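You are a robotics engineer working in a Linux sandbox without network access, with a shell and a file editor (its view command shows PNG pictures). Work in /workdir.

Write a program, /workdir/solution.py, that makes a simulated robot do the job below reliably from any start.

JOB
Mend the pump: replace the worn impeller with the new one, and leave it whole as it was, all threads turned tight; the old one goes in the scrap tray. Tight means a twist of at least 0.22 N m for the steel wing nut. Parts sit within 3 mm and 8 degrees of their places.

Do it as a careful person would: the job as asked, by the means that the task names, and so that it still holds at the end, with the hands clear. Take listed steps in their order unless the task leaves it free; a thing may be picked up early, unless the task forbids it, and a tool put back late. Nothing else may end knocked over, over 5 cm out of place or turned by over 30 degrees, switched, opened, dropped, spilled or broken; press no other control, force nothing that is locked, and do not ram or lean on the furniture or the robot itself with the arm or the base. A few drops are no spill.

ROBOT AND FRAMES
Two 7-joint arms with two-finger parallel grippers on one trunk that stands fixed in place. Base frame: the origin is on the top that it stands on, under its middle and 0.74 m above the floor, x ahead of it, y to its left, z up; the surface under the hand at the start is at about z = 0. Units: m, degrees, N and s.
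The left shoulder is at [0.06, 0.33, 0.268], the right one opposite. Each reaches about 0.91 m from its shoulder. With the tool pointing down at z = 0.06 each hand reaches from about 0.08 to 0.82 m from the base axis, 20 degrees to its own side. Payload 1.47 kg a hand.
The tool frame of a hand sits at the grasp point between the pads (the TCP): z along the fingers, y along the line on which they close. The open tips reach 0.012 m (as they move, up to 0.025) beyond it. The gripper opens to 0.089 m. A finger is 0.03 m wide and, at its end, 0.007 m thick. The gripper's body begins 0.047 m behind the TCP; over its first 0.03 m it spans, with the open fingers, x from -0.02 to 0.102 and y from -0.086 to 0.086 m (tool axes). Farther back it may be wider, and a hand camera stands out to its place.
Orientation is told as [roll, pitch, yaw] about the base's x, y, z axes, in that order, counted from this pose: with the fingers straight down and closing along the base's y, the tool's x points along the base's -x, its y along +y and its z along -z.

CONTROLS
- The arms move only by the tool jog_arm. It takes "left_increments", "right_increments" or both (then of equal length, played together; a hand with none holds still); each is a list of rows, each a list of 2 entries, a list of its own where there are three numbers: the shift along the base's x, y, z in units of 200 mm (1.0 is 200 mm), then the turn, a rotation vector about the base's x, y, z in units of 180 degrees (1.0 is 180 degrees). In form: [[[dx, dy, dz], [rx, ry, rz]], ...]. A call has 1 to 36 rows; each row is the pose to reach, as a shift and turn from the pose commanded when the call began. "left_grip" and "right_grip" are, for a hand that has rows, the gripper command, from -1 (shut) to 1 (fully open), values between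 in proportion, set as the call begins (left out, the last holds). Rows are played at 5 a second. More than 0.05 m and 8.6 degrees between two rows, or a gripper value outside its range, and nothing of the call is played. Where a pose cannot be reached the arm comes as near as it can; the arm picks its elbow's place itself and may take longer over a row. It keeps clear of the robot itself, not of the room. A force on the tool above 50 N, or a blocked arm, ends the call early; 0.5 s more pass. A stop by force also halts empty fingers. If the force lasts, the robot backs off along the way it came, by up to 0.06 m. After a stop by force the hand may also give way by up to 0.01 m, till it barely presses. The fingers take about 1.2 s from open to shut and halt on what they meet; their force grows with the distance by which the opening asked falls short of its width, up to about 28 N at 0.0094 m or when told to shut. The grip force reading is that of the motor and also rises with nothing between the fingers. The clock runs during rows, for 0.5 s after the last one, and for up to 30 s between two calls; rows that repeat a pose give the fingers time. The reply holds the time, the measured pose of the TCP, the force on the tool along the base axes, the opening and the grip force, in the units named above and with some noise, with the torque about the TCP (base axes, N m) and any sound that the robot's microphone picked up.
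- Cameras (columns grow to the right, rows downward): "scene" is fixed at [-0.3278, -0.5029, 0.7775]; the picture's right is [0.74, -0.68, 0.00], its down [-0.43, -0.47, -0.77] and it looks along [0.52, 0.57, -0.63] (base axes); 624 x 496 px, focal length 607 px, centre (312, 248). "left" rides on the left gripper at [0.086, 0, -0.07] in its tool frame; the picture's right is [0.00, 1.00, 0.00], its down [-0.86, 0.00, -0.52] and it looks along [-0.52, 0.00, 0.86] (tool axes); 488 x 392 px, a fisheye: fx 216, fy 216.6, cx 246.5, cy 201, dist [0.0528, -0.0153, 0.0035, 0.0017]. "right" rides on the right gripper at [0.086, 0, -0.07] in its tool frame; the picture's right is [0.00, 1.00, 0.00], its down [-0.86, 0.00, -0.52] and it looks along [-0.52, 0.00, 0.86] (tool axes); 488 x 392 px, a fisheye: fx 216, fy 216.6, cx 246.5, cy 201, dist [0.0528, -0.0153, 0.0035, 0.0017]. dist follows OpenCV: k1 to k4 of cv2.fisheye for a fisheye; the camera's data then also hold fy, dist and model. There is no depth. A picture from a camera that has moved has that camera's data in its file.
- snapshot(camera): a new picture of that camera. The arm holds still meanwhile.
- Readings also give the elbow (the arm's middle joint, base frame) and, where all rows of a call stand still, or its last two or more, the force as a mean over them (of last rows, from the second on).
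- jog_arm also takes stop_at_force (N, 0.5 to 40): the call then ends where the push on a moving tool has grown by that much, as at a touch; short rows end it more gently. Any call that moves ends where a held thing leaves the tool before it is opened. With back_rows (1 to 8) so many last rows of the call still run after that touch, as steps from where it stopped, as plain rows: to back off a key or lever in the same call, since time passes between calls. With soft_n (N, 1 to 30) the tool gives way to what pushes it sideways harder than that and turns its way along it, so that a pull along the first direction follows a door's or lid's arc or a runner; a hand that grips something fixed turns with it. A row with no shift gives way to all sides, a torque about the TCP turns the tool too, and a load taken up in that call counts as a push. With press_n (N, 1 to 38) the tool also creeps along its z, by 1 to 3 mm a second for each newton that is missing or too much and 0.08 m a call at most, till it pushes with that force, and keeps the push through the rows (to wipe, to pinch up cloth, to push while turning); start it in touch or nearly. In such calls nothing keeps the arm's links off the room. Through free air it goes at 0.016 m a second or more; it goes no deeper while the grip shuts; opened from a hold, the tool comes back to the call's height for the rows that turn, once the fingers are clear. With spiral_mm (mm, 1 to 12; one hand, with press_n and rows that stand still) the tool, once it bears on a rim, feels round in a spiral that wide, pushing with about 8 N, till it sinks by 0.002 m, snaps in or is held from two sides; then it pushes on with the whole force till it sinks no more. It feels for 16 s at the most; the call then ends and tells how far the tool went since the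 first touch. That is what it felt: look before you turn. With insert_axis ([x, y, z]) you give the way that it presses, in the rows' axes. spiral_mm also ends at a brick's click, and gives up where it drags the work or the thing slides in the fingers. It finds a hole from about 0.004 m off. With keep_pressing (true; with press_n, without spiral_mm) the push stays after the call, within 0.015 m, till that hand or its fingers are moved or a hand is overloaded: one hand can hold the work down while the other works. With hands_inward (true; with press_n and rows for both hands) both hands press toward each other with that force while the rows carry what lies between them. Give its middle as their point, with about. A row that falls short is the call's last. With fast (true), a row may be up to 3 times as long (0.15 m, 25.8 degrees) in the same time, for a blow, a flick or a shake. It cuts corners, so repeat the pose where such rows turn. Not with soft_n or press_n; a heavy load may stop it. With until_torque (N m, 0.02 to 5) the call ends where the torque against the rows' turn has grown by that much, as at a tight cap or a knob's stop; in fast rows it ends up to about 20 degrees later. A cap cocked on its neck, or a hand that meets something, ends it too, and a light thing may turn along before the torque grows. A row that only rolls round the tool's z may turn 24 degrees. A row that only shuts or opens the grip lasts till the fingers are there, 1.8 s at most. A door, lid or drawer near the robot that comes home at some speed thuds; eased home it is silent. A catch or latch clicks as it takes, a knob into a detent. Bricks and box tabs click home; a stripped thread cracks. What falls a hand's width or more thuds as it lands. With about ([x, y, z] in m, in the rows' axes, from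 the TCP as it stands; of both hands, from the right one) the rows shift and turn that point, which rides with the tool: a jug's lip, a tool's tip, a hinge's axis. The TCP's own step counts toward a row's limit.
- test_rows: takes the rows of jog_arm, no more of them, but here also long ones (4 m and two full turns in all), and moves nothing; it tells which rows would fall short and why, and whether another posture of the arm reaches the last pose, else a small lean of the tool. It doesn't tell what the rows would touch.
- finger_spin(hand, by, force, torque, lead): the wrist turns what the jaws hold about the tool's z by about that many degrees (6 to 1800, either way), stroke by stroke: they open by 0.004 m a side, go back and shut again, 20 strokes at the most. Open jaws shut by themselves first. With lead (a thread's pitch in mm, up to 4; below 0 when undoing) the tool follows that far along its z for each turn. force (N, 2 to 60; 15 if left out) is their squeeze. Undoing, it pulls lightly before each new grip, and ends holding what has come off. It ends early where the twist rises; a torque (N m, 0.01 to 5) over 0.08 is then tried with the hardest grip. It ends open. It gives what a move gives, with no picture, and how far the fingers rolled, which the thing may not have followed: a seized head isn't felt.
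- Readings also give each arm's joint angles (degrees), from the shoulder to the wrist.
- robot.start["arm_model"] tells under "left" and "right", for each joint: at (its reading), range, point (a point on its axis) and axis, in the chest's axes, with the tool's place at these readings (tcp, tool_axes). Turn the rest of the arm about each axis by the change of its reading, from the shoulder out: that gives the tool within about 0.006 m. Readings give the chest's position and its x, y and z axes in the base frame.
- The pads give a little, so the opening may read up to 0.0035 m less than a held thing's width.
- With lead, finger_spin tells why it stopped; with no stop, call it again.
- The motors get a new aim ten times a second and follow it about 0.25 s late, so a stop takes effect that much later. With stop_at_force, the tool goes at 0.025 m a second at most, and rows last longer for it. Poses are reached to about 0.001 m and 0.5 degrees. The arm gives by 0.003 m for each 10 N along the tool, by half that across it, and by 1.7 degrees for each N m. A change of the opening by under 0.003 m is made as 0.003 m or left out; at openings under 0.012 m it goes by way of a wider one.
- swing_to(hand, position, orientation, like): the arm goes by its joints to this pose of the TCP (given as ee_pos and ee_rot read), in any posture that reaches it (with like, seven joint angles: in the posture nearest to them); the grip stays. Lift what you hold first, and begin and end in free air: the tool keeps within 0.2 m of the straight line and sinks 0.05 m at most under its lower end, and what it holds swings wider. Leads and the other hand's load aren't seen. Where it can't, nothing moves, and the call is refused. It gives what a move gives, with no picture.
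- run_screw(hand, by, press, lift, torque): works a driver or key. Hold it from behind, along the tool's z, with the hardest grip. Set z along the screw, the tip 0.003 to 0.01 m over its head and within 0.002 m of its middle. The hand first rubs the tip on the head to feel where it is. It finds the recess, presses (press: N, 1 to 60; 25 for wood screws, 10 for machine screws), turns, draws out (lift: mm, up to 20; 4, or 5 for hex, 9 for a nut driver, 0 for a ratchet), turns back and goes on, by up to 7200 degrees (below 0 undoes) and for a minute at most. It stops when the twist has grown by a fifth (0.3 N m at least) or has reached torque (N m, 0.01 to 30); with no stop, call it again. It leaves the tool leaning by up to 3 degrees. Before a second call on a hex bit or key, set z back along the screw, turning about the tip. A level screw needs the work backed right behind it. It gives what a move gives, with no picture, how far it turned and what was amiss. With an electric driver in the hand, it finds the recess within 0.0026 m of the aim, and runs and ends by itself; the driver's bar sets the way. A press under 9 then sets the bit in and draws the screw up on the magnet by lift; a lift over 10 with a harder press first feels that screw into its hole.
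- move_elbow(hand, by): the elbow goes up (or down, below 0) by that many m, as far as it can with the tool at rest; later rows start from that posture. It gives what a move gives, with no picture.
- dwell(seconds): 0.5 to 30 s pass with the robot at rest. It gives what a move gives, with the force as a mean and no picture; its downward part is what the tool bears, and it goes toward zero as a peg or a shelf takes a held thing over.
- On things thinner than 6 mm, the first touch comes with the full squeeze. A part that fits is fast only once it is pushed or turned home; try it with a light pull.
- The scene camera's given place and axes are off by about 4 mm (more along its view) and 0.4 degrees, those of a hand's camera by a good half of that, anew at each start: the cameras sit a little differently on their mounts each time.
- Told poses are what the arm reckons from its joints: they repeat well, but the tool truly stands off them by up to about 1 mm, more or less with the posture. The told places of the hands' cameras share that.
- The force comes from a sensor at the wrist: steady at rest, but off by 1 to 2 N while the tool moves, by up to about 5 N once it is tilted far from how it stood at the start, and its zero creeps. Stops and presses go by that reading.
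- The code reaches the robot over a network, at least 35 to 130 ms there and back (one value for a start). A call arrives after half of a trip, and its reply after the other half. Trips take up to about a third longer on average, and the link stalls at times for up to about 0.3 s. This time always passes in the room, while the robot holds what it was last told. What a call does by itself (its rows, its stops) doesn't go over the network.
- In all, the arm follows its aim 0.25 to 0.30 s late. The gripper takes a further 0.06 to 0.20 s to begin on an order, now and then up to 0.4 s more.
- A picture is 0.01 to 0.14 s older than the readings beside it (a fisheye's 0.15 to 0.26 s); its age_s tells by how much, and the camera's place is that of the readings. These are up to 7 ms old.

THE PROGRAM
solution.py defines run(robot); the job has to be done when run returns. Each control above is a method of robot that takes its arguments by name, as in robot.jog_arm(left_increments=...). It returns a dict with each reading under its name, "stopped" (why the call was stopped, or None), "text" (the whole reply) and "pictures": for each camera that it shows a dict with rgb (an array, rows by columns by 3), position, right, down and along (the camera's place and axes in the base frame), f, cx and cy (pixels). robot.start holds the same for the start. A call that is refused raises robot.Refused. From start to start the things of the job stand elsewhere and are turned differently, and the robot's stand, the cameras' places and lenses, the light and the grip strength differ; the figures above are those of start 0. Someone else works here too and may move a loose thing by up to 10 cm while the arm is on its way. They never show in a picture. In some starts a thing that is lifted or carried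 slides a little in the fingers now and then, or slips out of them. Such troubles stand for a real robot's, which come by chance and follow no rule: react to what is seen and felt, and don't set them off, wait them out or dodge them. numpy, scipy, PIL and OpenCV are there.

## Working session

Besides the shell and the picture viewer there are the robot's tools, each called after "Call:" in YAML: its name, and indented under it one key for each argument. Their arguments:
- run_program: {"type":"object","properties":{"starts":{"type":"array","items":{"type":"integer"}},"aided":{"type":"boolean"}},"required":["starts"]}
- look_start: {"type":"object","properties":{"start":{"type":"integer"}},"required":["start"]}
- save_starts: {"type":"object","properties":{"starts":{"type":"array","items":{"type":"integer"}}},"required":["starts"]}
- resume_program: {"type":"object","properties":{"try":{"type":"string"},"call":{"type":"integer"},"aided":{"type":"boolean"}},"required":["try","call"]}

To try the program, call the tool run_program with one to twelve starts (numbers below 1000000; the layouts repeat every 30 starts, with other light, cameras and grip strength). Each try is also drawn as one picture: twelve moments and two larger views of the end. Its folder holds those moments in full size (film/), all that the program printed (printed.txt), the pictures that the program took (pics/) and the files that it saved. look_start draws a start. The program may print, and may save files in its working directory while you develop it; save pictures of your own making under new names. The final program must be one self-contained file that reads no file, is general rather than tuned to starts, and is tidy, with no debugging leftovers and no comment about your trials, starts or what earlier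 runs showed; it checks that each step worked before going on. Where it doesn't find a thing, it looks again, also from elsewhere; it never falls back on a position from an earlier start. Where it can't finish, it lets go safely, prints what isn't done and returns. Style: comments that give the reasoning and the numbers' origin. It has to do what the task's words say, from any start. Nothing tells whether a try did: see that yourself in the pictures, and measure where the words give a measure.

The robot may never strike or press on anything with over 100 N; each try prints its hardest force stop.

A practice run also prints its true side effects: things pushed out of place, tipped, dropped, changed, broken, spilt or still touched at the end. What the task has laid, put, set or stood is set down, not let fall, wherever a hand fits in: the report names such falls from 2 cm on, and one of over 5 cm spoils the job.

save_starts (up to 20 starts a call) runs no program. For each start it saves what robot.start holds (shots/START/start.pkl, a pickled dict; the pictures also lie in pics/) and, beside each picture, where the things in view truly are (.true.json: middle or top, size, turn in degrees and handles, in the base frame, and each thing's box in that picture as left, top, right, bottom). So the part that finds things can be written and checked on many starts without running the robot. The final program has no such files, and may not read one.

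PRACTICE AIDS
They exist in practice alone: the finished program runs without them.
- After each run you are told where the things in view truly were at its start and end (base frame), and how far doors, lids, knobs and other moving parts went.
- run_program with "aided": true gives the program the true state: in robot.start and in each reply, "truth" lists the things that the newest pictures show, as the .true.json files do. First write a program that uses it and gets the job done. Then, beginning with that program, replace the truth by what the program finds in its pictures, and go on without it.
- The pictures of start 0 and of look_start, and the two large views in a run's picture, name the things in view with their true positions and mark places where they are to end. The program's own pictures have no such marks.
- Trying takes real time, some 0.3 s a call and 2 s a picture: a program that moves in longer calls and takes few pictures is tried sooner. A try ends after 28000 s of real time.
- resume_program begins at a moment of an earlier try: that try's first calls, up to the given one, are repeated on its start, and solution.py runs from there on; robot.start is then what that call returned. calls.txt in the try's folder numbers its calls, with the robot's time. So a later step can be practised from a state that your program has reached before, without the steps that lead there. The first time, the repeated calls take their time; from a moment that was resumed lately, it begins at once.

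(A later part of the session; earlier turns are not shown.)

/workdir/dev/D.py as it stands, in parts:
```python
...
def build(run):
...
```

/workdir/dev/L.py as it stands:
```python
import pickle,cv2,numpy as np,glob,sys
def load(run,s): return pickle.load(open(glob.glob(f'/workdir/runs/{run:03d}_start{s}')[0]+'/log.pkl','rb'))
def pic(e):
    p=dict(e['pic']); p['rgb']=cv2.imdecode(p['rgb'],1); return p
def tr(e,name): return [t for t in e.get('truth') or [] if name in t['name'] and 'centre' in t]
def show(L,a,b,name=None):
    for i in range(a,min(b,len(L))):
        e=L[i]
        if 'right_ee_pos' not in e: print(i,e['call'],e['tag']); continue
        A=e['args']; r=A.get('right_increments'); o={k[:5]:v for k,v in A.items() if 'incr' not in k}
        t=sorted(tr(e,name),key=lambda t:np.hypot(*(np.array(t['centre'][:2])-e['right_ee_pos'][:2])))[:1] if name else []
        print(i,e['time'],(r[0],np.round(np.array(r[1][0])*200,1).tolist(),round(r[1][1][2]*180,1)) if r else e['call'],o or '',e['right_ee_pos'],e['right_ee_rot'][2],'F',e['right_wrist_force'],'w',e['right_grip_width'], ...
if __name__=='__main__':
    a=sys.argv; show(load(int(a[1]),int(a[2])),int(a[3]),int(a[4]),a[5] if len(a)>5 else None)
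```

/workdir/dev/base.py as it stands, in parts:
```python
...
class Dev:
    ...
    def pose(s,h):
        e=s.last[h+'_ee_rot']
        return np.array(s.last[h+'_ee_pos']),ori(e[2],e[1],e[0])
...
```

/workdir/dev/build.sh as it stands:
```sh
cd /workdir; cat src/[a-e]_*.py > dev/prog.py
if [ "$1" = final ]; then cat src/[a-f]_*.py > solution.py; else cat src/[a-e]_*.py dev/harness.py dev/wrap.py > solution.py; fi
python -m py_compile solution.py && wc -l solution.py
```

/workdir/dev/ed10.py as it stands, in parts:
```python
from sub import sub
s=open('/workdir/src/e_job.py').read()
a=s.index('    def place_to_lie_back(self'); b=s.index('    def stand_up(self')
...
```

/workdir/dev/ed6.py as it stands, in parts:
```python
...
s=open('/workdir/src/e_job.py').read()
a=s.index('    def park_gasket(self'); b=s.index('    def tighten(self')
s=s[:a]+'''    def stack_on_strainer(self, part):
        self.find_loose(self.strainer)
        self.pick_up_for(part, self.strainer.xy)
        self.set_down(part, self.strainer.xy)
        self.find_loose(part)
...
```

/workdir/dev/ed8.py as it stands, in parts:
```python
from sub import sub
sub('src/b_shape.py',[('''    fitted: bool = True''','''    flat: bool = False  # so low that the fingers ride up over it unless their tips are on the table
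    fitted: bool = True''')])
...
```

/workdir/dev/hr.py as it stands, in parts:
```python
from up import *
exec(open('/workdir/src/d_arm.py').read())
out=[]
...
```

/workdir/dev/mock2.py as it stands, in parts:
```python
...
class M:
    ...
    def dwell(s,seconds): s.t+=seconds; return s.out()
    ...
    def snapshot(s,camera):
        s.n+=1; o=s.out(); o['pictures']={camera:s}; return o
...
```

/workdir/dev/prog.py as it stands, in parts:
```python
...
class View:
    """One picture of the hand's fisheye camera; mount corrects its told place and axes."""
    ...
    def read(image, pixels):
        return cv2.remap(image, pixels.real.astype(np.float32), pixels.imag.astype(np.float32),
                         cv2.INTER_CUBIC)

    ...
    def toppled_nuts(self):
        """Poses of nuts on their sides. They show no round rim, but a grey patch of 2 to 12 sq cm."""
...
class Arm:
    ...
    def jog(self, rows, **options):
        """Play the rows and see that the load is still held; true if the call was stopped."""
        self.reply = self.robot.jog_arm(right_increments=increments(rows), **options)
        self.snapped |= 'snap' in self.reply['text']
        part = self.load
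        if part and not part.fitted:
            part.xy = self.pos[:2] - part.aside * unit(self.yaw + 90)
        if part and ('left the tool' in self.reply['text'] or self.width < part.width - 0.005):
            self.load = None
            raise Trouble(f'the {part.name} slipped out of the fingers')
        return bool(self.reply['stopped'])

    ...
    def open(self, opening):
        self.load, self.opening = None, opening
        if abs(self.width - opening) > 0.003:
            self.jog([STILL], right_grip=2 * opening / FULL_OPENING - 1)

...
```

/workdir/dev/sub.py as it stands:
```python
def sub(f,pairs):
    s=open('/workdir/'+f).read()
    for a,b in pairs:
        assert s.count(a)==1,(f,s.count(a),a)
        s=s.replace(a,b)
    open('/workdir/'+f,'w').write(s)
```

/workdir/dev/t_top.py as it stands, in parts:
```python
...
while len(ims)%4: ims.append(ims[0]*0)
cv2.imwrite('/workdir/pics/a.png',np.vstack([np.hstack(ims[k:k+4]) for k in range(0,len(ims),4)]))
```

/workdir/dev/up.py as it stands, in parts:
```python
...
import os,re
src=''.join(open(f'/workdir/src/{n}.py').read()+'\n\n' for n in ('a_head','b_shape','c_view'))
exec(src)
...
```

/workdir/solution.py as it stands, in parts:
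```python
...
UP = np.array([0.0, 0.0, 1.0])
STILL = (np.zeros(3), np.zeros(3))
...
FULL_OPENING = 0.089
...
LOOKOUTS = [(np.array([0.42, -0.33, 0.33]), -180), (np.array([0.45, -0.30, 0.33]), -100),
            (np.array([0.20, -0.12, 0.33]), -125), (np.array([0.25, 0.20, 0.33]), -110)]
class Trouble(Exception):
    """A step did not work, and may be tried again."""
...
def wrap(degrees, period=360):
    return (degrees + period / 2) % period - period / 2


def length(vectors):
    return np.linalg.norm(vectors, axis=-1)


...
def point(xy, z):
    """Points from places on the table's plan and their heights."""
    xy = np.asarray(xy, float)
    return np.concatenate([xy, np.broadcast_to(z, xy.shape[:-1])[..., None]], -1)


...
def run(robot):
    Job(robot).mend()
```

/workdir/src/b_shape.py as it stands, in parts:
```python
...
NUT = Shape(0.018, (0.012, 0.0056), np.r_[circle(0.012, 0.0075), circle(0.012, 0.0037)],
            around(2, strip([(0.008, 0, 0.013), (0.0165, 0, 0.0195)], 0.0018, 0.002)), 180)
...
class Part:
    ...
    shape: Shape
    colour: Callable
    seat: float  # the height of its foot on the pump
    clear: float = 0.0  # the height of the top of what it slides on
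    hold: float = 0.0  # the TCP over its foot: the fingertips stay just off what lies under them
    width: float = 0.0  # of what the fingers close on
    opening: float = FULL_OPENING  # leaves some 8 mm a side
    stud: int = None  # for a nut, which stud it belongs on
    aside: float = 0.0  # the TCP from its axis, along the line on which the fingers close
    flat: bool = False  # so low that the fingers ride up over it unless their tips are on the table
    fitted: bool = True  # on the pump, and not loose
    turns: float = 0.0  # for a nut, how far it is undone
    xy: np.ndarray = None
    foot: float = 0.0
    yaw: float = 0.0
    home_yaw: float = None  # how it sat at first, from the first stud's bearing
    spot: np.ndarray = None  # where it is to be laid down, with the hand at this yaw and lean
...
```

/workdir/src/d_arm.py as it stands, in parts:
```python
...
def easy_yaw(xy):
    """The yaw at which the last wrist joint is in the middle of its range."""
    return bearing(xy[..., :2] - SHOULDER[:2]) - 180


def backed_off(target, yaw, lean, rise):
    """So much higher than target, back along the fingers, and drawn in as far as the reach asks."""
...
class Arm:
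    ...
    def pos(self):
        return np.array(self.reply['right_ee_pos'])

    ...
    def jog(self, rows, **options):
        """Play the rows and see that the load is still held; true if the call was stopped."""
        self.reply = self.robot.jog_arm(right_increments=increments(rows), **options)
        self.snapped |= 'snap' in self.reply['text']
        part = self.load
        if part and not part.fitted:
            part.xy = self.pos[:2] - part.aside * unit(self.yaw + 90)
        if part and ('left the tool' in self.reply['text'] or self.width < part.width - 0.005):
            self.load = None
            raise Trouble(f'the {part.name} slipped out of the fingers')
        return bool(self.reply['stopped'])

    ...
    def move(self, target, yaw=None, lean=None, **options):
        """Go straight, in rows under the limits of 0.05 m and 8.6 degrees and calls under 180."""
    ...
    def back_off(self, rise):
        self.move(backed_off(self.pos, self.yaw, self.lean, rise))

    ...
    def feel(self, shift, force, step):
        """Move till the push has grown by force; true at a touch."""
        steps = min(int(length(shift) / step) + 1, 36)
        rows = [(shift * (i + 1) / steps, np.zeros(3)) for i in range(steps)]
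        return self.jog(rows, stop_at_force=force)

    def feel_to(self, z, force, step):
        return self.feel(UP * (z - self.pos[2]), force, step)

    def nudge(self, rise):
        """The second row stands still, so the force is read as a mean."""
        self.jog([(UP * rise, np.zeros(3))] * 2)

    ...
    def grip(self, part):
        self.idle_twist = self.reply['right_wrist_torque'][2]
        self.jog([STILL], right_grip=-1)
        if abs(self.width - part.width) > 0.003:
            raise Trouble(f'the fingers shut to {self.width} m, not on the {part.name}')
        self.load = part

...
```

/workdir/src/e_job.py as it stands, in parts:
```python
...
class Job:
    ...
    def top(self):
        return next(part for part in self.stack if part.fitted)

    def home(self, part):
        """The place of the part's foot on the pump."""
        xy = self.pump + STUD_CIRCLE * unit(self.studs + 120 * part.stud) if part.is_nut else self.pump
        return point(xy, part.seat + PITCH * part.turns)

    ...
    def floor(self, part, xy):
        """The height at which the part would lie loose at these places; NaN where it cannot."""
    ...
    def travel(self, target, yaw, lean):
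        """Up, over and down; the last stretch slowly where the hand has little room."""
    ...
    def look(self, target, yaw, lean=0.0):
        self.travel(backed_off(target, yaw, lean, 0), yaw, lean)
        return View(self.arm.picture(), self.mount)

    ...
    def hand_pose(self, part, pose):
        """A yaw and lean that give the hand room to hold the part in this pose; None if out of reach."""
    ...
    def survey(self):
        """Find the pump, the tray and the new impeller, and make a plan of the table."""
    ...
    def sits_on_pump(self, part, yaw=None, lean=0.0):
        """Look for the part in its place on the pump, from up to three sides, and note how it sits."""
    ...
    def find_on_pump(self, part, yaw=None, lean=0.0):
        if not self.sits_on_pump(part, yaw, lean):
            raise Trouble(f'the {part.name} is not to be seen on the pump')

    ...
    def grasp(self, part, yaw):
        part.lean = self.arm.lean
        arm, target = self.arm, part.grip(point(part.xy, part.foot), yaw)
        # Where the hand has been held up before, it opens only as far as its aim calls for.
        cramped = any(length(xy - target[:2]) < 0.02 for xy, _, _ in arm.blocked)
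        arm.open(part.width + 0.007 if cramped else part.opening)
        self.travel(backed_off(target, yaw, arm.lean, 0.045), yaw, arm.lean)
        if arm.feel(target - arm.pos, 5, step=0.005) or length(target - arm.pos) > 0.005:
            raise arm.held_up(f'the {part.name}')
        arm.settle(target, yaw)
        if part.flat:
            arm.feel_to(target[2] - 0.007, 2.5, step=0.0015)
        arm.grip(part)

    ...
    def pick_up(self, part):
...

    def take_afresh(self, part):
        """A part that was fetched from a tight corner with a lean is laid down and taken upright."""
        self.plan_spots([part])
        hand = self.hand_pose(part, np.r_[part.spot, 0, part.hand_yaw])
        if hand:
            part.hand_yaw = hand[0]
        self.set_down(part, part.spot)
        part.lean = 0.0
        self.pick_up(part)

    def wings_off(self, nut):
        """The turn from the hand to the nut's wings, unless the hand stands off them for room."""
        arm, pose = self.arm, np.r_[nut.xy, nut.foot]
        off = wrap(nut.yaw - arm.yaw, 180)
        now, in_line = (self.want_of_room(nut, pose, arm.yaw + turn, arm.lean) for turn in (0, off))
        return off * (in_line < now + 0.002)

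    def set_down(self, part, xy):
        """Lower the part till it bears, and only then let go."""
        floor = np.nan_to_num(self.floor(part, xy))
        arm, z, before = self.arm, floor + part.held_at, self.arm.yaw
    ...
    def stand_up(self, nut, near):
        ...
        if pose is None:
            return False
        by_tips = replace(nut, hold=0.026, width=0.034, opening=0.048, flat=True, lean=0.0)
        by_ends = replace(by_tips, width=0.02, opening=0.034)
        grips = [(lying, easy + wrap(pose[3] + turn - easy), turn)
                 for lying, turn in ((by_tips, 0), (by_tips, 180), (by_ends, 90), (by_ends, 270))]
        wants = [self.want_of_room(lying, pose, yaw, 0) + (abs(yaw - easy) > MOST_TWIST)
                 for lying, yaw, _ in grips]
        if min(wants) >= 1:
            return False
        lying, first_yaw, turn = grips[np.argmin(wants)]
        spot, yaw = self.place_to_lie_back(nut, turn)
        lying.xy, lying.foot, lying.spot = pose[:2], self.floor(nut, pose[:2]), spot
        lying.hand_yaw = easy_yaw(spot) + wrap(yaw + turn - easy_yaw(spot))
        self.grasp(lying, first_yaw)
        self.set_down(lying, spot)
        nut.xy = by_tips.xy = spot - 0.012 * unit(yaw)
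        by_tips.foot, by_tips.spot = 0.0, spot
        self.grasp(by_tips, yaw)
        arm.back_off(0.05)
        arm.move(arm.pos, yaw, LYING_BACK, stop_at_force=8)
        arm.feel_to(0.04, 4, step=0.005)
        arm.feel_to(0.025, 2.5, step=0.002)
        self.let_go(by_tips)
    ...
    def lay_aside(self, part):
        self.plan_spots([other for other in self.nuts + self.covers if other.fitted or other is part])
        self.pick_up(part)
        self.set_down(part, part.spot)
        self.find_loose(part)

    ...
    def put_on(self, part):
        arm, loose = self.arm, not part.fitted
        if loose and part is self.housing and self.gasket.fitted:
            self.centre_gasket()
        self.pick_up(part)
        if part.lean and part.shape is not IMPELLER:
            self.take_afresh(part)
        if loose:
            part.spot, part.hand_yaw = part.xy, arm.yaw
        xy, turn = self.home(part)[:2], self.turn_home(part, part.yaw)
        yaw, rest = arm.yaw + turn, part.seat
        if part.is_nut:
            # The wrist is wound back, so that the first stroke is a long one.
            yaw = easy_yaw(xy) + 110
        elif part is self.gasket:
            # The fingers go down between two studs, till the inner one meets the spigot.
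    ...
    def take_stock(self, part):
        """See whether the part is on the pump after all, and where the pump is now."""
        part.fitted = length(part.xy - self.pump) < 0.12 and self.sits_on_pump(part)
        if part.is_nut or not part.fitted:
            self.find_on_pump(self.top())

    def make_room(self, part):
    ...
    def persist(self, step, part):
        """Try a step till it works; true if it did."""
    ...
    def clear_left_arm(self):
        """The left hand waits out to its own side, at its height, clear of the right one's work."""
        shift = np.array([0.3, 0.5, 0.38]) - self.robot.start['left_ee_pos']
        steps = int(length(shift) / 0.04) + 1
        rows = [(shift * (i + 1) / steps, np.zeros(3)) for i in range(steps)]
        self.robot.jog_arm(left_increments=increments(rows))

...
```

```bash
cd /workdir && cat runs/046_start66/pics/730_right.json | head -50 | tr -d ' \n'; echo; cat > dev/off.py <<'E'
from L import *
import json,os
src=''.join(open(f'/workdir/src/{n}.py').read()+'\n\n' for n in ('a_head','b_shape','c_view','d_arm','e_job'))
exec(src)
def P(run,s,i):
    b=f'/workdir/runs/{run:03d}_start{s}/pics/{i:03d}_right'
    p=json.load(open(b+'.json')); p['rgb']=cv2.imread(b+'.png')[...,::-1].copy(); return p
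def idx(run,s): return sorted(int(os.path.basename(f).split('_')[0]) for f in glob.glob(f'/workdir/runs/{run:03d}_start{s}/pics/*_right.png'))
def sheet(run,s,ii,cols=3,k=1.2):
    ims=[]
    for i in ii:
        im=P(run,s,i)['rgb'][...,::-1]; im=(255*(im/255)**0.75).astype(np.uint8); im=cv2.resize(im,None,fx=k,fy=k,interpolation=cv2.INTER_CUBIC); cv2.putText(im,str(i),(5,18),0,0.6,(255,255,0),1); ims.append(im)
    while len(ims)%cols: ims.append(ims[0]*0)
    cv2.imwrite('/workdir/pics/a.png',np.vstack([np.hstack(ims[r:r+cols]) for r in range(0,len(ims),cols)]))
E
cd dev; python -c "
from off import *
sheet(46,66,[711,721,726,730,733,737],3,1.1)
for i in [i for i in idx(46,66) if 700<i<860]:
    v=View(P(46,66,i),np.zeros(6)); print(i,np.round(v.eye,3),[np.round(p,3).tolist() for p in v.toppled_nuts()])
"
```

```text
cat: runs/046_start66/pics/730_right.json: No such file or directory
Traceback (most recent call last):
  File "<string>", line 3, in <module>
    sheet(46,66,[711,721,726,730,733,737],3,1.1)
    ~~~~~^^^^^^^^^^^^^^^^^^^^^^^^^^^^^^^^^^^^^^^
  File "/workdir/dev/off.py", line 12, in sheet
    im=P(run,s,i)['rgb'][...,::-1]; im=(255*(im/255)**0.75).astype(np.uint8); im=cv2.resize(im,None,fx=k,fy=k,interpolation=cv2.INTER_CUBIC); cv2.putText(im,str(i),(5,18),0,0.6,(255,255,0),1); ims.append(im)
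       ~^^^^^^^^^
  File "/workdir/dev/off.py", line 7, in P
    p=json.load(open(b+'.json')); p['rgb']=cv2.imread(b+'.png')[...,::-1].copy(); return p
                ~~~~^^^^^^^^^^^
FileNotFoundError: [Errno 2] No such file or directory: '/workdir/runs/046_start66/pics/711_right.json'
```

View /workdir/pics/a.png

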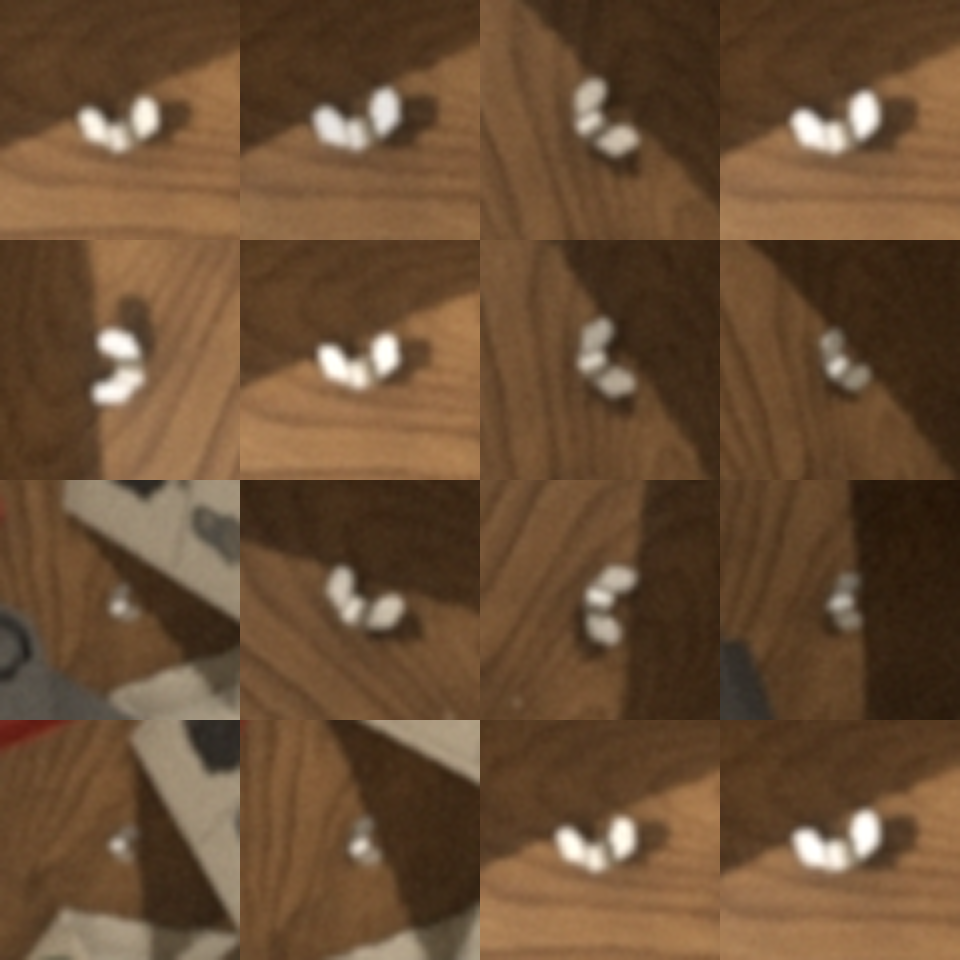

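```bash
cd /workdir/dev; python -c "
from off import *
a=idx(46,66); print(len(a)); print(a)
" ; grep -c snapshot ../runs/046_start66/calls.txt;  grep snapshot ../runs/046_start66/calls.txt | awk '{printf "%s ", $1}' | cut -c1-600; cat ../runs/046_start66/pics/$(ls ../runs/046_start66/pics | sed -n 5p) | tr -d ' \n'
```

```text
198
[0, 6, 10, 13, 17, 21, 24, 31, 38, 42, 48, 141, 147, 230, 235, 314, 321, 340, 345, 364, 370, 389, 395, 412, 419, 432, 436, 448, 456, 460, 466, 473, 494, 503, 524, 531, 548, 555, 568, 575, 593, 599, 614, 621, 685, 691, 751, 756, 770, 773, 777, 781, 786, 790, 793, 797, 804, 808, 812, 816, 822, 827, 832, 837, 855, 859, 863, 868, 873, 879, 884, 889, 894, 899, 904, 908, 912, 917, 920, 923, 928, 933, 938, 943, 949, 958, 962, 966, 973, 980, 984, 988, 992, 997, 1002, 1008, 1047, 1051, 1055, 1061, 1074, 1080, 1087, 1093, 1098, 1103, 1110, 1116, 1121, 1125, 1130, 1133, 1136, 1140, 1145, 1149, 1155, 1162, 1168, 1171, 1175, 1180, 1186, 1191, 1196, 1201, 1205, 1241, 1245, 1262, 1267, 1273, 1278, 1283, 1288, 1293, 1303, 1307, 1311, 1316, 1319, 1322, 1326, 1331, 1336, 1341, 1344, 1348, 1353, 1360, 1364, 1368, 1372, 1377, 1382, 1387, 1405, 1412, 1416, 1420, 1425, 1430, 1436, 1442, 1447, 1452, 1459, 1465, 1469, 1473, 1478, 1481, 1484, 1488, 1493, 1497, 1503, 1508, 1515, 1519, 1523, 1527, 1532, 1537, 1543, 1574, 1578, 1582, 1600, 1605, 1610, 1615, 1620, 1625, 1633, 1639, 1643, 1647]
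197
5 8 11 14 17 20 25 31 34 39 115 120 194 199 272 278 296 301 319 325 343 349 365 372 384 388 399 407 411 417 424 444 452 472 479 495 502 515 522 539 545 559 566 628 634 692 697 711 714 717 721 726 730 733 737 744 748 752 756 761 766 771 776 794 798 802 807 812 817 822 827 832 837 842 846 850 855 858 861 865 870 875 880 886 895 899 903 910 916 920 924 928 933 938 944 983 987 991 996 1009 1015 1022 1028 1033 1038 1045 1051 1055 1059 1064 1067 1070 1074 1079 1083 1089 1096 1102 1105 1109 1114 1119 1124 1129 1134 1138 1174 1178 1195 1200 1206 1211 1216 1221 1226 1235 1239 1243 1248 1251 1254 1258 1
{"position":[-0.4647,-0.8383,0.9189],"right":[0.8067,-0.5909,0.0],"down":[-0.328,-0.4477,-0.8318],"along":[0.4916,0.6711,-0.555],"f":681.4,"cx":312.0,"cy":248.0,"age_s":0.056}
```

```bash
cd /workdir/dev; python -c "
from off import *
sheet(46,66,[770,777,781,786,790,793,797,804,808],3,1.0)
for i in [i for i in idx(46,66) if 760<i<925]:
    v=View(P(46,66,i),np.zeros(6)); print(i,np.round(v.eye,3),[np.round(p,3).tolist() for p in v.toppled_nuts()])
"
```

```text
770 [0.165 0.08  0.331] []
773 [0.082 0.058 0.33 ] [[0.204, -0.179, 0.0, 93.48]]
777 [0.226 0.02  0.33 ] [[0.171, -0.069, 0.0, 70.8]]
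781 [0.198 0.134 0.331] []
786 [0.192 0.046 0.316] []
790 [0.096 0.019 0.316] [[0.168, -0.071, 0.0, 72.72]]
793 [ 0.169 -0.072  0.381] [[0.168, -0.07, 0.0, 72.0]]
797 [ 0.248 -0.033  0.315] [[0.172, -0.071, 0.0, 72.0]]
804 [0.248 0.252 0.168] []
808 [ 0.171 -0.072  0.381] [[0.168, -0.07, 0.0, 72.0]]
812 [ 0.504 -0.33   0.401] []
816 [ 0.465 -0.215  0.4  ] []
822 [ 0.43  -0.354  0.118] []
827 [ 0.249 -0.049  0.4  ] [[0.169, -0.07, 0.0, 71.52]]
832 [ 0.246 -0.133  0.168] [[0.17, -0.076, 0.0, 82.8]]
837 [ 0.276 -0.154  0.118] []
855 [0.098 0.135 0.148] []
859 [ 0.169 -0.072  0.381] [[0.169, -0.07, 0.0, 71.52]]
863 [0.278 0.281 0.4  ] []
868 [0.299 0.08  0.335] []
873 [ 0.484 -0.275  0.401] []
879 [ 0.46  -0.355  0.118] []
884 [ 0.407 -0.226  0.401] []
889 [ 0.452 -0.354  0.118] []
894 [ 0.192 -0.035  0.4  ] [[0.168, -0.071, 0.0, 72.48]]
899 [ 0.232 -0.146  0.167] [[0.171, -0.076, 0.0, 78.48]]
904 [ 0.275 -0.153  0.118] []
908 [ 0.168 -0.072  0.379] [[0.168, -0.07, 0.0, 71.04]]
912 [0.22  0.281 0.4  ] []
917 [0.166 0.082 0.331] []
920 [0.082 0.058 0.33 ] []
923 [0.226 0.021 0.33 ] [[0.171, -0.069, 0.0, 72.0]]
```

View /workdir/pics/a.png

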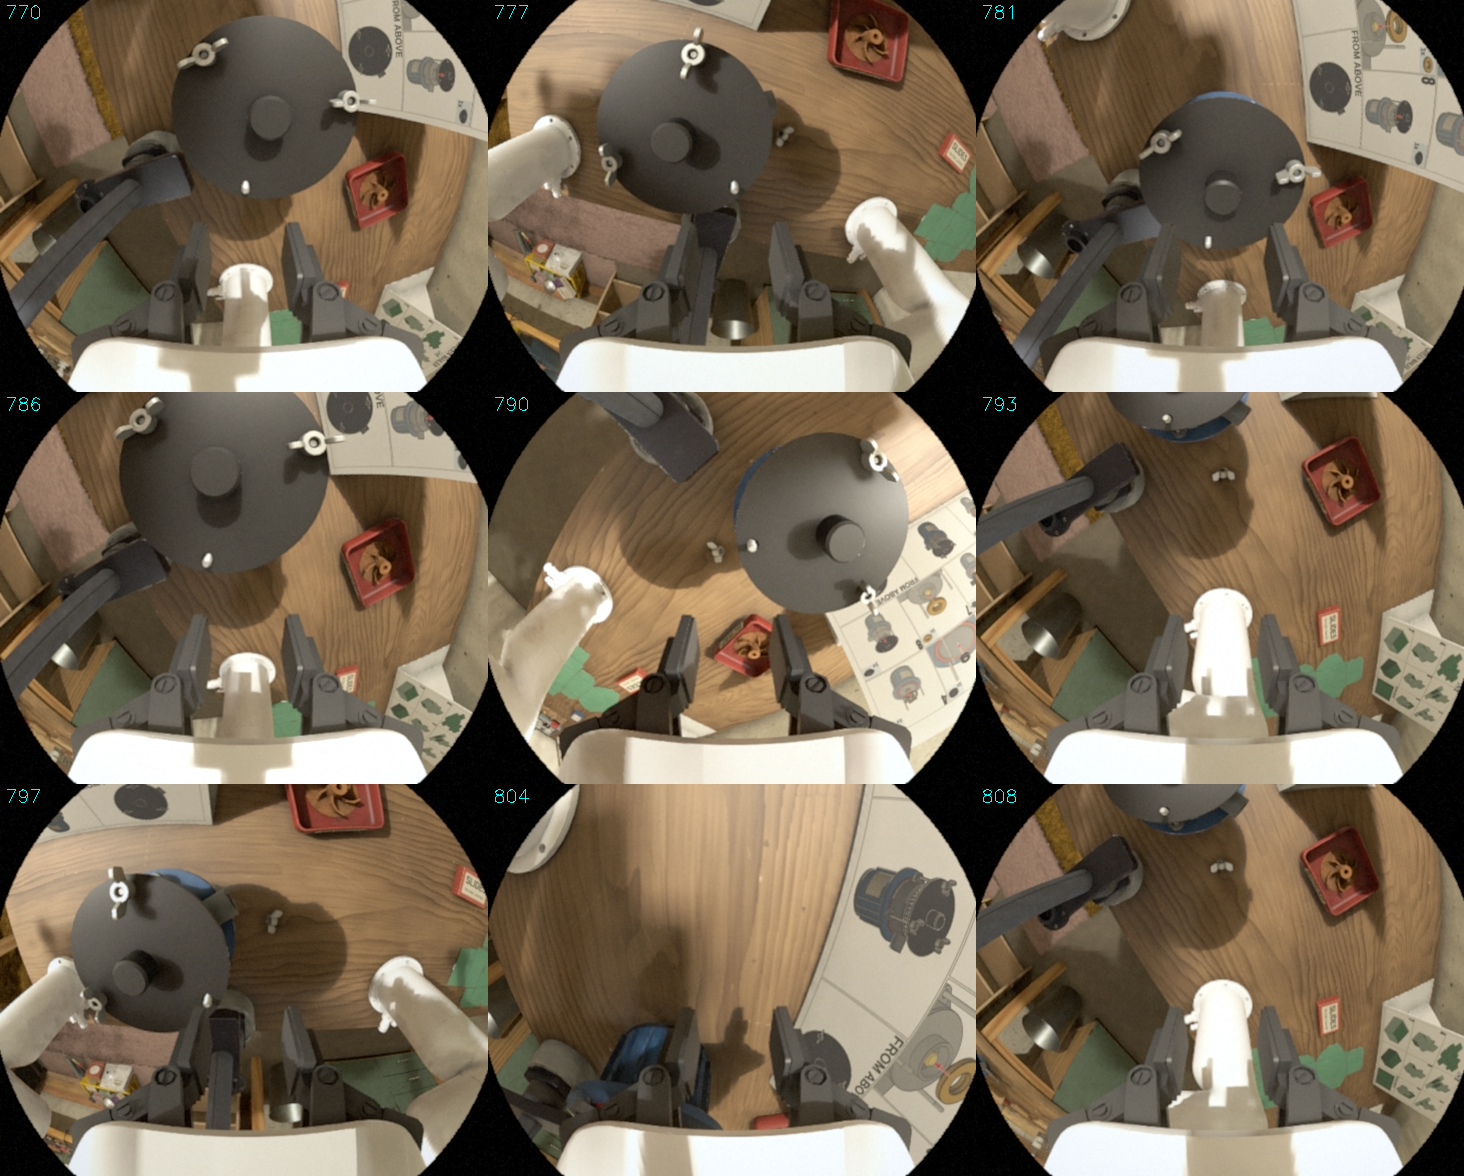

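```bash
cd /workdir/dev; cat sl.py; ls ../runs | sed 's/_start.*//' | sort | uniq -c | awk '$1>3{printf "%s:%s ",$2,$1}'; echo; for r in 15 20 24 28 32 37 43; do python sl.py $r 2>/dev/null | grep -v 'ller cap.*slid' | cut -c1-230; done | head -70
```

```text
from D import *
import sys
# per carry: change of the held part's place in the hand
for run in map(int,sys.argv[1:]):
  for d in sorted(glob.glob(f'/workdir/runs/{run:03d}_start*')):
    s=int(d.split('start')[1]); L=load(run,s); o=[]; held=None; n=0
    for i,e in enumerate(L):
        if 'right_ee_pos' not in e: continue
        p=np.array(e['right_ee_pos']); g=e['args'].get('right_grip')
        def rel(name):
            ts=[t for t in e.get('truth') or [] if 'centre' in t and (name is None and t['name'] not in('pump motor','scrap tray') and ('gasket' in t['name'])==(e['right_grip_width']<0.0125) or t['name']==name)]
            if not ts: return None
            t=min(ts,key=lambda t:np.linalg.norm(np.array(t['centre'])-p+[0,0,0.022])); return t['name'],t['foot_top_z'][0]-p[2],t['tilt']
        if g==-1: held=rel(None) if e['right_grip_width']>0.005 else None; t0=e['time']; z0=p[2]; lifted=False; flagged=False
        elif g is not None: held=None
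        elif held:
            if not lifted and p[2]>z0+0.015: lifted=True; n+=1
            if 'left the tool' in ' '.join(e['text']): o.append(('OUT',held[0][-8:],i,n,round(e['time']-t0,1),round(p[2],2))); held=None; continue
            r=rel(held[0])
            if r and not flagged and abs(r[1]-held[1])>0.0028 and abs(e['right_wrist_force'][2])<2.5: o.append(('slid',held[0][-8:],i,n,round((r[1]-held[1])*1e3,1),r[2])); flagged=True
    print(run,s,n,o)
006:4 018:12 019:12 020:12 032:12 037:12 043:12 044:4 046:12 
20 1 17 [('OUT', 'wing nut', 181, 2, 8.7, np.float64(0.31)), ('slid', 'ller cap', 380, 7, np.float64(-82.0), 0)]
20 15 6 [('slid', 'ller cap', 327, 6, np.float64(-84.5), 0)]
20 18 15 [('slid', 'ller cap', 320, 6, np.float64(-83.3), 0), ('OUT', ' housing', 445, 11, 1.9, np.float64(0.27))]
20 2 16 [('slid', 'ller cap', 325, 6, np.float64(-82.7), 0)]
20 21 17 [('slid', 'ller cap', 329, 6, np.float64(88.1), 0)]
20 23 16 [('slid', 'ller cap', 321, 6, np.float64(-83.8), 0)]
20 25 13 [('slid', 'ller cap', 318, 6, np.float64(-82.3), 0)]
20 27 16 [('slid', 'ller cap', 314, 6, np.float64(-82.6), 0)]
20 29 15 [('slid', 'ller cap', 318, 6, np.float64(-82.9), 0)]
20 3 16 [('slid', 'ller cap', 326, 6, np.float64(-84.1), 0)]
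24 17 1 [('OUT', 'p gasket', 20, 1, 3.6, np.float64(0.31))]
28 1 1 []
32 1 16 [('slid', 'ller cap', 331, 6, np.float64(-82.2), 0)]
32 15 16 [('slid', 'ller cap', 338, 6, np.float64(-82.6), 0)]
32 18 18 [('slid', 'ller cap', 322, 6, np.float64(-83.0), 0), ('OUT', 'ear ring', 479, 12, 2.1, np.float64(0.27)), ('OUT', 'ear ring', 501, 13, 2.4, np.float64(0.3))]
32 25 16 [('slid', 'ller cap', 322, 6, np.float64(-83.4), 0)]
32 27 16 [('slid', 'ller cap', 323, 6, np.float64(-83.7), 0)]
32 30 17 [('slid', 'ller cap', 338, 6, np.float64(-82.5), 0), ('OUT', 'wing nut', 539, 14, 3.9, np.float64(0.31))]
32 34 10 [('slid', 'ller cap', 321, 6, np.float64(-82.6), 0)]
32 36 16 [('slid', 'ller cap', 317, 6, np.float64(-82.6), 0)]
32 38 16 [('slid', 'ller cap', 329, 6, np.float64(-82.6), 0)]
32 40 8 [('slid', 'ller cap', 318, 6, np.float64(-81.7), 0)]
37 37 16 [('slid', 'ller cap', 324, 6, np.float64(-83.7), 0)]
37 39 16 [('slid', 'ller cap', 320, 6, np.float64(-82.1), 0)]
37 41 2 [('OUT', 'wing nut', 181, 2, 8.7, np.float64(0.31))]
37 42 16 [('slid', 'strainer', 284, 4, np.float64(-4.7), 0), ('slid', 'ller cap', 325, 6, np.float64(-83.8), 0)]
37 43 17 [('slid', 'ller cap', 334, 6, np.float64(-83.1), 0), ('OUT', 'impeller', 520, 9, 1.2, np.float64(0.17))]
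37 49 16 [('slid', 'ller cap', 329, 6, np.float64(-83.1), 0)]
37 50 16 [('slid', 'ller cap', 327, 6, np.float64(-83.5), 0)]
37 56 16 [('slid', 'ller cap', 331, 6, np.float64(-83.1), 0)]
37 58 16 []
43 62 16 [('slid', 'ller cap', 330, 6, np.float64(-82.5), 0)]
43 63 16 [('slid', 'ller cap', 325, 6, np.float64(-83.6), 0)]
43 64 17 [('OUT', 'strainer', 284, 4, 2.7, np.float64(0.32)), ('slid', 'ller cap', 342, 7, np.float64(-81.6), 0)]
43 70 17 [('slid', 'ller cap', 319, 6, np.float64(-83.0), 0)]
43 71 17 [('slid', 'ller cap', 322, 6, np.float64(-84.1), 0), ('OUT', 'ear ring', 509, 12, 2.1, np.float64(0.28))]
43 73 16 [('slid', 'ller cap', 344, 6, np.float64(-84.1), 0)]
43 76 16 [('slid', 'ller cap', 320, 6, np.float64(-83.6), 0)]
43 77 16 [('slid', 'ller cap', 318, 6, np.float64(-83.5), 0)]
43 78 16 [('slid', 'ller cap', 321, 6, np.float64(-83.0), 0)]
43 81 16 [('slid', 'ller cap', 320, 6, np.float64(-83.2), 0)]
43 84 16 [('slid', 'strainer', 280, 4, np.float64(-5.2), 0), ('slid', 'ller cap', 322, 6, np.float64(-84.2), 0)]
```

```bash
cd /workdir; for d in runs/0{32,37,43,46}_start*; do echo -n "$(basename $d): "; grep -h -o 'Trouble: .*' $d/printed.txt | sed 's/Trouble: the //; s/ out of the fingers//' | uniq | tr '\n' ';'; echo; done | grep -v ': $' | cut -c1-260
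```

```text
032_start18: wear ring slipped;worn impeller is not to be found;
032_start30: first wing nut slipped;
032_start34: fingers shut to 0.0 m, not on the impeller cap;fingers met something on their way to the impeller cap;
032_start35: housing slipped;fingers shut to 0.0 m, not on the third wing nut;
032_start40: fingers shut to 0.0 m, not on the new impeller;
037_start41: second wing nut slipped;hand did not get to [ 0.579 -0.255  0.096];second wing nut is not to be found;hand did not get to [ 0.578 -0.256  0.096];hand did not get to [ 0.579 -0.253  0.31 ];hand did not get to [ 0.58  -0.254  0.31 ];
037_start43: hand did not get to the new impeller;new impeller slipped;
037_start44: strainer does not go on;
037_start49: fingers shut to 0.0 m, not on the new impeller;
037_start52: housing slipped;
043_start64: strainer slipped;
043_start71: wear ring slipped;
043_start77: fingers shut to 0.0 m, not on the third wing nut;
046_start66: worn impeller slipped;wear ring slipped;third wing nut slipped;third wing nut is not to be found;
046_start68: strainer slipped;wear ring is not to be seen on the pump;
046_start72: strainer does not go on;second wing nut slipped;
046_start74: first wing nut slipped;new impeller does not go on;
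046_start80: fingers shut to 0.0 m, not on the new impeller;
```

```bash
cd /workdir/dev; python -c "
from L import *
L=load(43,84)
for i in (269,300,356):
    e=L[i]
    while 'truth' not in e: i+=1; e=L[i]
    if i<280:
        for t in e['truth']: print(t)
"; cat D.py | head -20; ls; ls ../pics | head -50
```

```text
{'name': 'new impeller', 'centre': [0.072, -0.151, 0.013], 'size': [0.076, 0.076, 0.026], 'yaw': 155.0, 'tilt': 0, 'foot_top_z': [0.0, 0.026]}
{'name': 'pump housing', 'centre': [0.184, -0.008, 0.129], 'size': [0.142, 0.124, 0.052], 'yaw': -90.0, 'tilt': 0, 'foot_top_z': [0.103, 0.155]}
{'name': 'pump strainer', 'centre': [0.175, 0.0, 0.164], 'size': [0.146, 0.146, 0.05], 'yaw': -90.0, 'tilt': 0, 'foot_top_z': [0.139, 0.189]}
{'name': 'steel wing nut', 'centre': [0.351, -0.399, 0.01], 'size': [0.035, 0.015, 0.02], 'yaw': -139.0, 'tilt': 0, 'foot_top_z': [0.0, 0.02]}
{'name': 'steel wing nut', 'centre': [0.431, -0.42, 0.01], 'size': [0.035, 0.015, 0.02], 'yaw': -152.0, 'tilt': 0, 'foot_top_z': [0.0, 0.02]}
{'name': 'steel wing nut', 'centre': [0.52, -0.379, 0.01], 'size': [0.035, 0.015, 0.02], 'yaw': -137.0, 'tilt': 0, 'foot_top_z': [0.0, 0.02]}
{'name': 'scrap tray', 'top': [0.257, -0.28, 0.004], 'size': [0.116, 0.106], 'yaw': 93.0}
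{'name': 'slide box', 'centre': [0.28, -0.51, 0.01], 'size': [0.1, 0.054, 0.019], 'yaw': -94.0, 'tilt': 0, 'foot_top_z': [0.0, 0.019]}
{'name': 'scrap tray', 'centre': [0.257, -0.28, 0.014], 'size': [0.125, 0.115, 0.028], 'yaw': -87.0, 'tilt': 0, 'foot_top_z': [0.0, 0.028]}
{'name': 'pump leaflet', 'centre': [0.45, 0.027, 0.133], 'size': [0.42, 0.193, 0.265], 'yaw': -86.0, 'tilt': 0, 'foot_top_z': [0.0, 0.265]}
"""dataset access"""
import sys,os; sys.path[:0]=['/workdir/dev']
from L import *
import v1
from v0 import View as V0
def u_(a): return np.array([np.cos(np.radians(a)),np.sin(np.radians(a))])
TN={'wing nut':'steel wing nut','strainer':'pump strainer','housing':'pump housing'}
def true(e,name):
    out=[]
    for t in e.get('truth') or []:
        if t['name']==TN.get(name,name) and 'centre' in t:
            xy=np.array(t['centre'][:2]); f=t['foot_top_z'][0]
            if name=='housing': xy=xy-0.0085*(u_(t['yaw'])+u_(t['yaw']+90)); f-=0.003
            out.append((xy,f,t['yaw'],t['tilt']))
    return out
def build(run):
    D={}
    for d in sorted(glob.glob(f'/workdir/runs/{run:03d}_start*')):
        s=int(d.split('start')[1]); L=load(run,s); S=[]
        for i,e in enumerate(L):
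D.py
L.py
aided.py
base.py
build.sh
col.py
cr.py
data19.pkl
e1.py
e10.py
e11.py
e12.py
e13.py
e14.py
e2.py
e3.py
e4.py
e5.py
e6.py
e7.py
e8.py
e9.py
ed1.py
ed10.py
ed2.py
ed3.py
ed4.py
ed5.py
ed6.py
ed7.py
ed8.py
ed9.py
el.py
ev.py
g1.py
g2.py
ga.py
geo.py
harness.py
hr.py
lay.py
m19.pkl
mkdrop.py
mktq.py
mock.py
mock2.py
mounts.pkl
mv.py
nl.py
nuts.pkl
off.py
ov.py
pl.py
pl2.py
pl3.py
pm.py
pmv.py
pp.py
prog.py
prog20.py
rp20.py
rs.py
s1.py
s10.py
s11.py
s12.py
s13.py
s14.py
s15.py
s16.py
s2.py
s3.py
s4.py
s5.py
s6.py
s7.py
s8.py
s9.py
sl.py
sub.py
surveys.pkl
t1.py
t10.py
t11.py
t2.py
t3.py
t4.py
t5.py
t6.py
t7.py
t8.py
t9.py
t_lb.py
t_top.py
tn.py
tn2.py
un.py
un2.py
up.py
up2.py
up3.py
v0.py
v1.py
view.py
wrap.py
x1.py
x2.py
x3.py
a.png
b.png
m1.png
z.png
```

```bash
cd /workdir; cat dev/sub.py; python - <<'E'
import sys; sys.path.insert(0,'dev')
from sub import sub
sub('src/b_shape.py',[("""    aside: float = 0.0  # the TCP""","""    play: float = 0.003  # how far the fingers may read off that width
    aside: float = 0.0  # the TCP""")])
sub('src/d_arm.py',[("""        if part and ('left the tool' in self.reply['text'] or self.width < part.width - 0.005):
""","""        if part and ('left the tool' in self.reply['text'] or self.width < part.width - part.play - 0.002):
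"""),("abs(self.width - part.width) > 0.003:\n            raise","abs(self.width - part.width) > part.play:\n            raise")])
sub('src/e_job.py',[("arm.open(part.width + 0.007 if cramped","arm.open(part.width + part.play + 0.004 if cramped"),
('''    def take_afresh(self, part):
        """A part that was fetched from a tight corner with a lean is laid down and taken upright."""
''','''    def lay_in_the_open(self, part):
        """For a part that was fetched from a tight corner, and can't be used as it is held."""
'''),
("""        part.lean = 0.0
        self.pick_up(part)

""","""        part.lean = 0.0

    def fetch(self, part, foot):
        \"\"\"Take it whichever way the hand fits in and lay it in the open; false if there is no way.\"\"\"
        hand = self.hand_pose(part, np.r_[foot, 0])
        if hand:
            part.xy, part.foot = foot[:2], foot[2]
            self.travel(backed_off(part.grip(foot, hand[0]), *hand, 0.07), *hand)
            self.grasp(part, hand[0])
            self.lay_in_the_open(part)
        return bool(hand)

"""),
("""            self.take_afresh(part)
""","""            self.lay_in_the_open(part)
            self.pick_up(part)
"""),
("""        if min(wants) >= 1:
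            return False
""","""        if min(wants) >= 1:
            anyhow = replace(by_tips, shape=replace(NUT, period=0), stud=None, width=0.025, play=0.011,
                             hand_yaw=None)
            if not self.fetch(anyhow, point(pose[:2], self.floor(nut, pose[:2]))):
                return False
            nut.xy = anyhow.xy
            raise Trouble(f'the {nut.name} lay on its side in a tight corner')
"""),
("""        if part.is_nut or not part.fitted:
            self.find_on_pump(self.top())
""","""        if part.is_nut or not part.fitted:
            self.sits_on_pump(self.top())
""")])
E
cat > dev/mkdata.py <<'E'
"""data run: staged drops of every part, outcomes by truth"""
import subprocess
subprocess.run(['sh','/workdir/dev/build.sh'])
src=open('/workdir/solution.py').read()+open('/workdir/dev/inject.py').read()+r'''
def experiment(J, L):
    arm = J.arm; I = Inject(J, L); out = I.out
    J.clear_left_arm(); J.todo = []
    if not J.persist(lambda _: J.survey(), None): return
    globals()['TRIES'] = 3
    def quiet(f, *a):
        try: f(*a); return True
        except (Trouble, L.Refused) as t: out('   x', t); return False
    def views(xy, z):
        for turn in (0, 70, -70):
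            quiet(J.look, point(xy, z), easy_yaw(xy) + turn)
    def crude(part):
        for turn in (0, 90, 45):
            t = I.true(part)
            if t is None or t['centre'][2] < 0.08: return True
            c = np.array(t['centre']); yaw = easy_yaw(c) + wrap(J.studs + 60 + turn - easy_yaw(c), 120)
            def go():
                arm.open(min(part.opening + 0.012, FULL_OPENING))
                J.travel(point(c[:2], t['foot_top_z'][1] + 0.045), yaw, 0.0)
                z = c[2] + part.hold - t['size'][2] / 2
                if arm.feel_to(z, 3, step=0.004): arm.nudge(0.001)
                arm.jog([STILL], right_grip=-1)
                if arm.width > 0.004:
                    arm.feel(UP * 0.05, 15, step=0.005); arm.move(point(arm.pos[:2], 0.33))
                    J.travel(point(part.spot, 0.33), arm.yaw, 0.0); J.travel(point(part.spot, part.hold + 0.05), arm.yaw, 0.0); arm.feel_to(part.hold - 0.004, 3, step=0.004)
                arm.open(min(part.opening + 0.012, FULL_OPENING)); arm.back_off(0.06); I.where(part)
            quiet(go); out('   crude', I.tell(part))
        t = I.true(part); return t is None or t['centre'][2] < 0.08
    def settle(part):
        t = I.true(part)
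        part.fitted = False; part.lean = 0.0
        if t: part.xy = np.array(t['centre'][:2])
    def take_off(part):
        for k in range(3):
            I.want = True; L.tag = 'off ' + part.name
            if part is J.worn: part.spot = J.tray
            ok = quiet(J.scrap if part is J.worn else J.lay_aside, part)
            if I.want:
                I.want = False; quiet(J.free_hand); return ok or J.persist(J.scrap if part is J.worn else J.lay_aside, part)
            quiet(J.free_hand); t = I.where(part); out('DROP off', part.name, I.at, '->', I.tell(part))
            if t is None: settle(part); return True
            c = np.array(t['centre']); L.tag = 'dropped ' + part.name
            seated = t['tilt'] < 3 and abs(t['foot_top_z'][0] - J.home(part)[2] - 0.003 * (part is J.housing)) < 0.003 and length(c[:2] - J.home(part)[:2]) < 0.004 + 0.012 * (part is J.housing)
            if seated:
                part.fitted = True; out('   seated'); continue
            if part.is_nut and c[2] < 0.1:
                part.fitted = False
                first = [True]
                def step(p):
                    if first.pop() if first else False: raise Trouble('staged')
                    J.lay_aside(p)
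                r = J.persist(step, part); out('   recovered', r, I.tell(part)); quiet(J.free_hand); settle(part); return True
            if t['tilt'] > 3 or c[2] > 0.05: views(c[:2], 0.28 if c[2] > 0.05 else 0.26)
            r = crude(part); settle(part); return r
        return J.persist(J.scrap if part is J.worn else J.lay_aside, part)
    for part in J.nuts + J.covers + [J.worn]:
        if not take_off(part): out('stuck', part.name); break
    for part in [J.new, J.cap, J.ring, J.cap, J.new, J.strainer, J.housing, J.ring, J.cap]:
        if part.fitted: continue
        t = I.where(part)
        if t is None or t['tilt'] > 3 or t['centre'][2] > 0.05: continue
        settle(part); L.tag = 'on ' + part.name
        def go():
            J.pick_up(part); J.travel(part.grip(point(J.pump, part.clear + 0.04), arm.yaw), arm.yaw, part.lean)
            L.dwell(seconds=3); arm.jog([STILL])
        I.want = True; quiet(go)
        if I.want: I.want = False; quiet(J.free_hand); continue
        quiet(J.free_hand); t = I.where(part); out('DROP on', part.name, I.at, '->', I.tell(part)); settle(part)
        if t and (t['tilt'] > 3 or t['foot_top_z'][0] > 0.005): L.tag = 'dropped ' + part.name; views(np.array(t['centre'][:2]), 0.28)
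    quiet(J.withdraw)
'''
open('/workdir/solution.py','w').write(src); compile(src,'s','exec')
E
cat > dev/inject.py <<'E'

class Inject:
    """staged drops: opens the fingers at a random time of a carry"""
    def __init__(s, J, L):
        s.J, s.L, s.want, s.t0, s.at = J, L, False, None, None
        s.rng = np.random.default_rng(int(abs(sum(L.start['right_ee_pos']) + sum(L.start['right_joint angles']) + L.start['pictures']['scene']['f']) * 1e4))
        arm = J.arm; old, oldgrip = arm.jog, arm.grip
        s.known = {}
        def grip(part):
            oldgrip(part); s.z0, s.t0, s.T = arm.pos[2], None, s.rng.uniform(0.2, 2.8)
        def jog(rows, **o):
            part = arm.load
            if s.want and part and 'until_torque' not in o and 'right_grip' not in o:
                t, last = s.L.time, np.zeros(3)
                for k, (shift, turn) in enumerate(rows):
                    t += max(0.2, length(shift - last) / 0.025) if 'stop_at_force' in o else 0.2; last = shift
                    if s.t0 is None and arm.pos[2] + shift[2] > s.z0 + 0.02: s.t0 = t
                    if s.t0 is not None and t >= s.t0 + s.T:
                        old(rows[:k + 1], **o); s.want = False
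                        s.at = (np.round(arm.pos[:2] - J.pump, 3).tolist(), round(arm.pos[2] - part.held_at, 3))
                        opening = arm.opening; arm.open(arm.width + 0.006); arm.opening = opening; s.L.dwell(seconds=1.5)
                        raise Trouble(f'the {part.name} was dropped')
            return old(rows, **o)
        arm.jog, arm.grip = jog, grip
    def out(s, *a):
        open('drops.txt', 'a').write('%d ' % len(s.L.log) + ' '.join(map(str, a)) + '\n')
    def true(s, part):
        key = {'wear ring': 'wear ring', 'impeller cap': 'cap'}.get(part.name, 'wing nut' if part.is_nut else part.name)
        ts = [t for t in s.L.truth or [] if key in t['name'] and 'centre' in t]
        if part.is_nut:
            ts = [t for t in ts if all(length(np.array(t['centre'][:2]) - o.xy) > 0.008 for o in s.J.nuts if o is not part)]
        return min(ts, key=lambda t: length(np.array(t['centre'][:2]) - part.xy)) if ts else None
    def where(s, part):
        s.L.snapshot(camera='right')
        if s.true(part) is None: s.L.snapshot(camera='scene')
        for lookout in LOOKOUTS[::-1]:
            if s.true(part) is None: s.J.look(*lookout)
        return s.true(part)
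    def tell(s, part):
        t = s.true(part)
        return t and (np.round(np.array(t['centre'][:2]) - s.J.pump, 3).tolist(), 'r %.3f' % length(np.array(t['centre'][:2]) - s.J.pump), 'z', t['foot_top_z'], 'tilt', t['tilt'])
E
cd dev; python mkdata.py; python -c "
from L import *
L=load(43,84)
print({t['name'] for e in L for t in e.get('truth') or []})
print([ (i,e['call']) for i,e in enumerate(L[:30]) if 'truth' in e])"
```

```text
def sub(f,pairs):
    s=open('/workdir/'+f).read()
    for a,b in pairs:
        assert s.count(a)==1,(f,s.count(a),a)
        s=s.replace(a,b)
    open('/workdir/'+f,'w').write(s)
1468 solution.py
{'steel wing nut', 'slide box', 'worn impeller', 'pump motor', 'shaft seal', 'wear ring', 'impeller cap', 'pump leaflet', 'pump strainer', 'new impeller', 'scrap tray', 'pump gasket', 'pump housing'}
[(0, 'jog_arm'), (1, 'jog_arm'), (2, 'jog_arm'), (3, 'dwell'), (4, 'snapshot'), (5, 'jog_arm'), (6, 'dwell'), (7, 'snapshot'), (8, 'jog_arm'), (9, 'dwell'), (10, 'snapshot'), (11, 'move_elbow'), (12, 'jog_arm'), (13, 'dwell'), (14, 'snapshot'), (15, 'jog_arm'), (16, 'dwell'), (17, 'snapshot'), (18, 'jog_arm'), (19, 'dwell'), (20, 'snapshot'), (21, 'jog_arm'), (22, 'jog_arm'), (23, 'jog_arm'), (24, 'dwell'), (25, 'snapshot'), (26, 'jog_arm'), (27, 'jog_arm'), (28, 'move_elbow'), (29, 'jog_arm')]
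```

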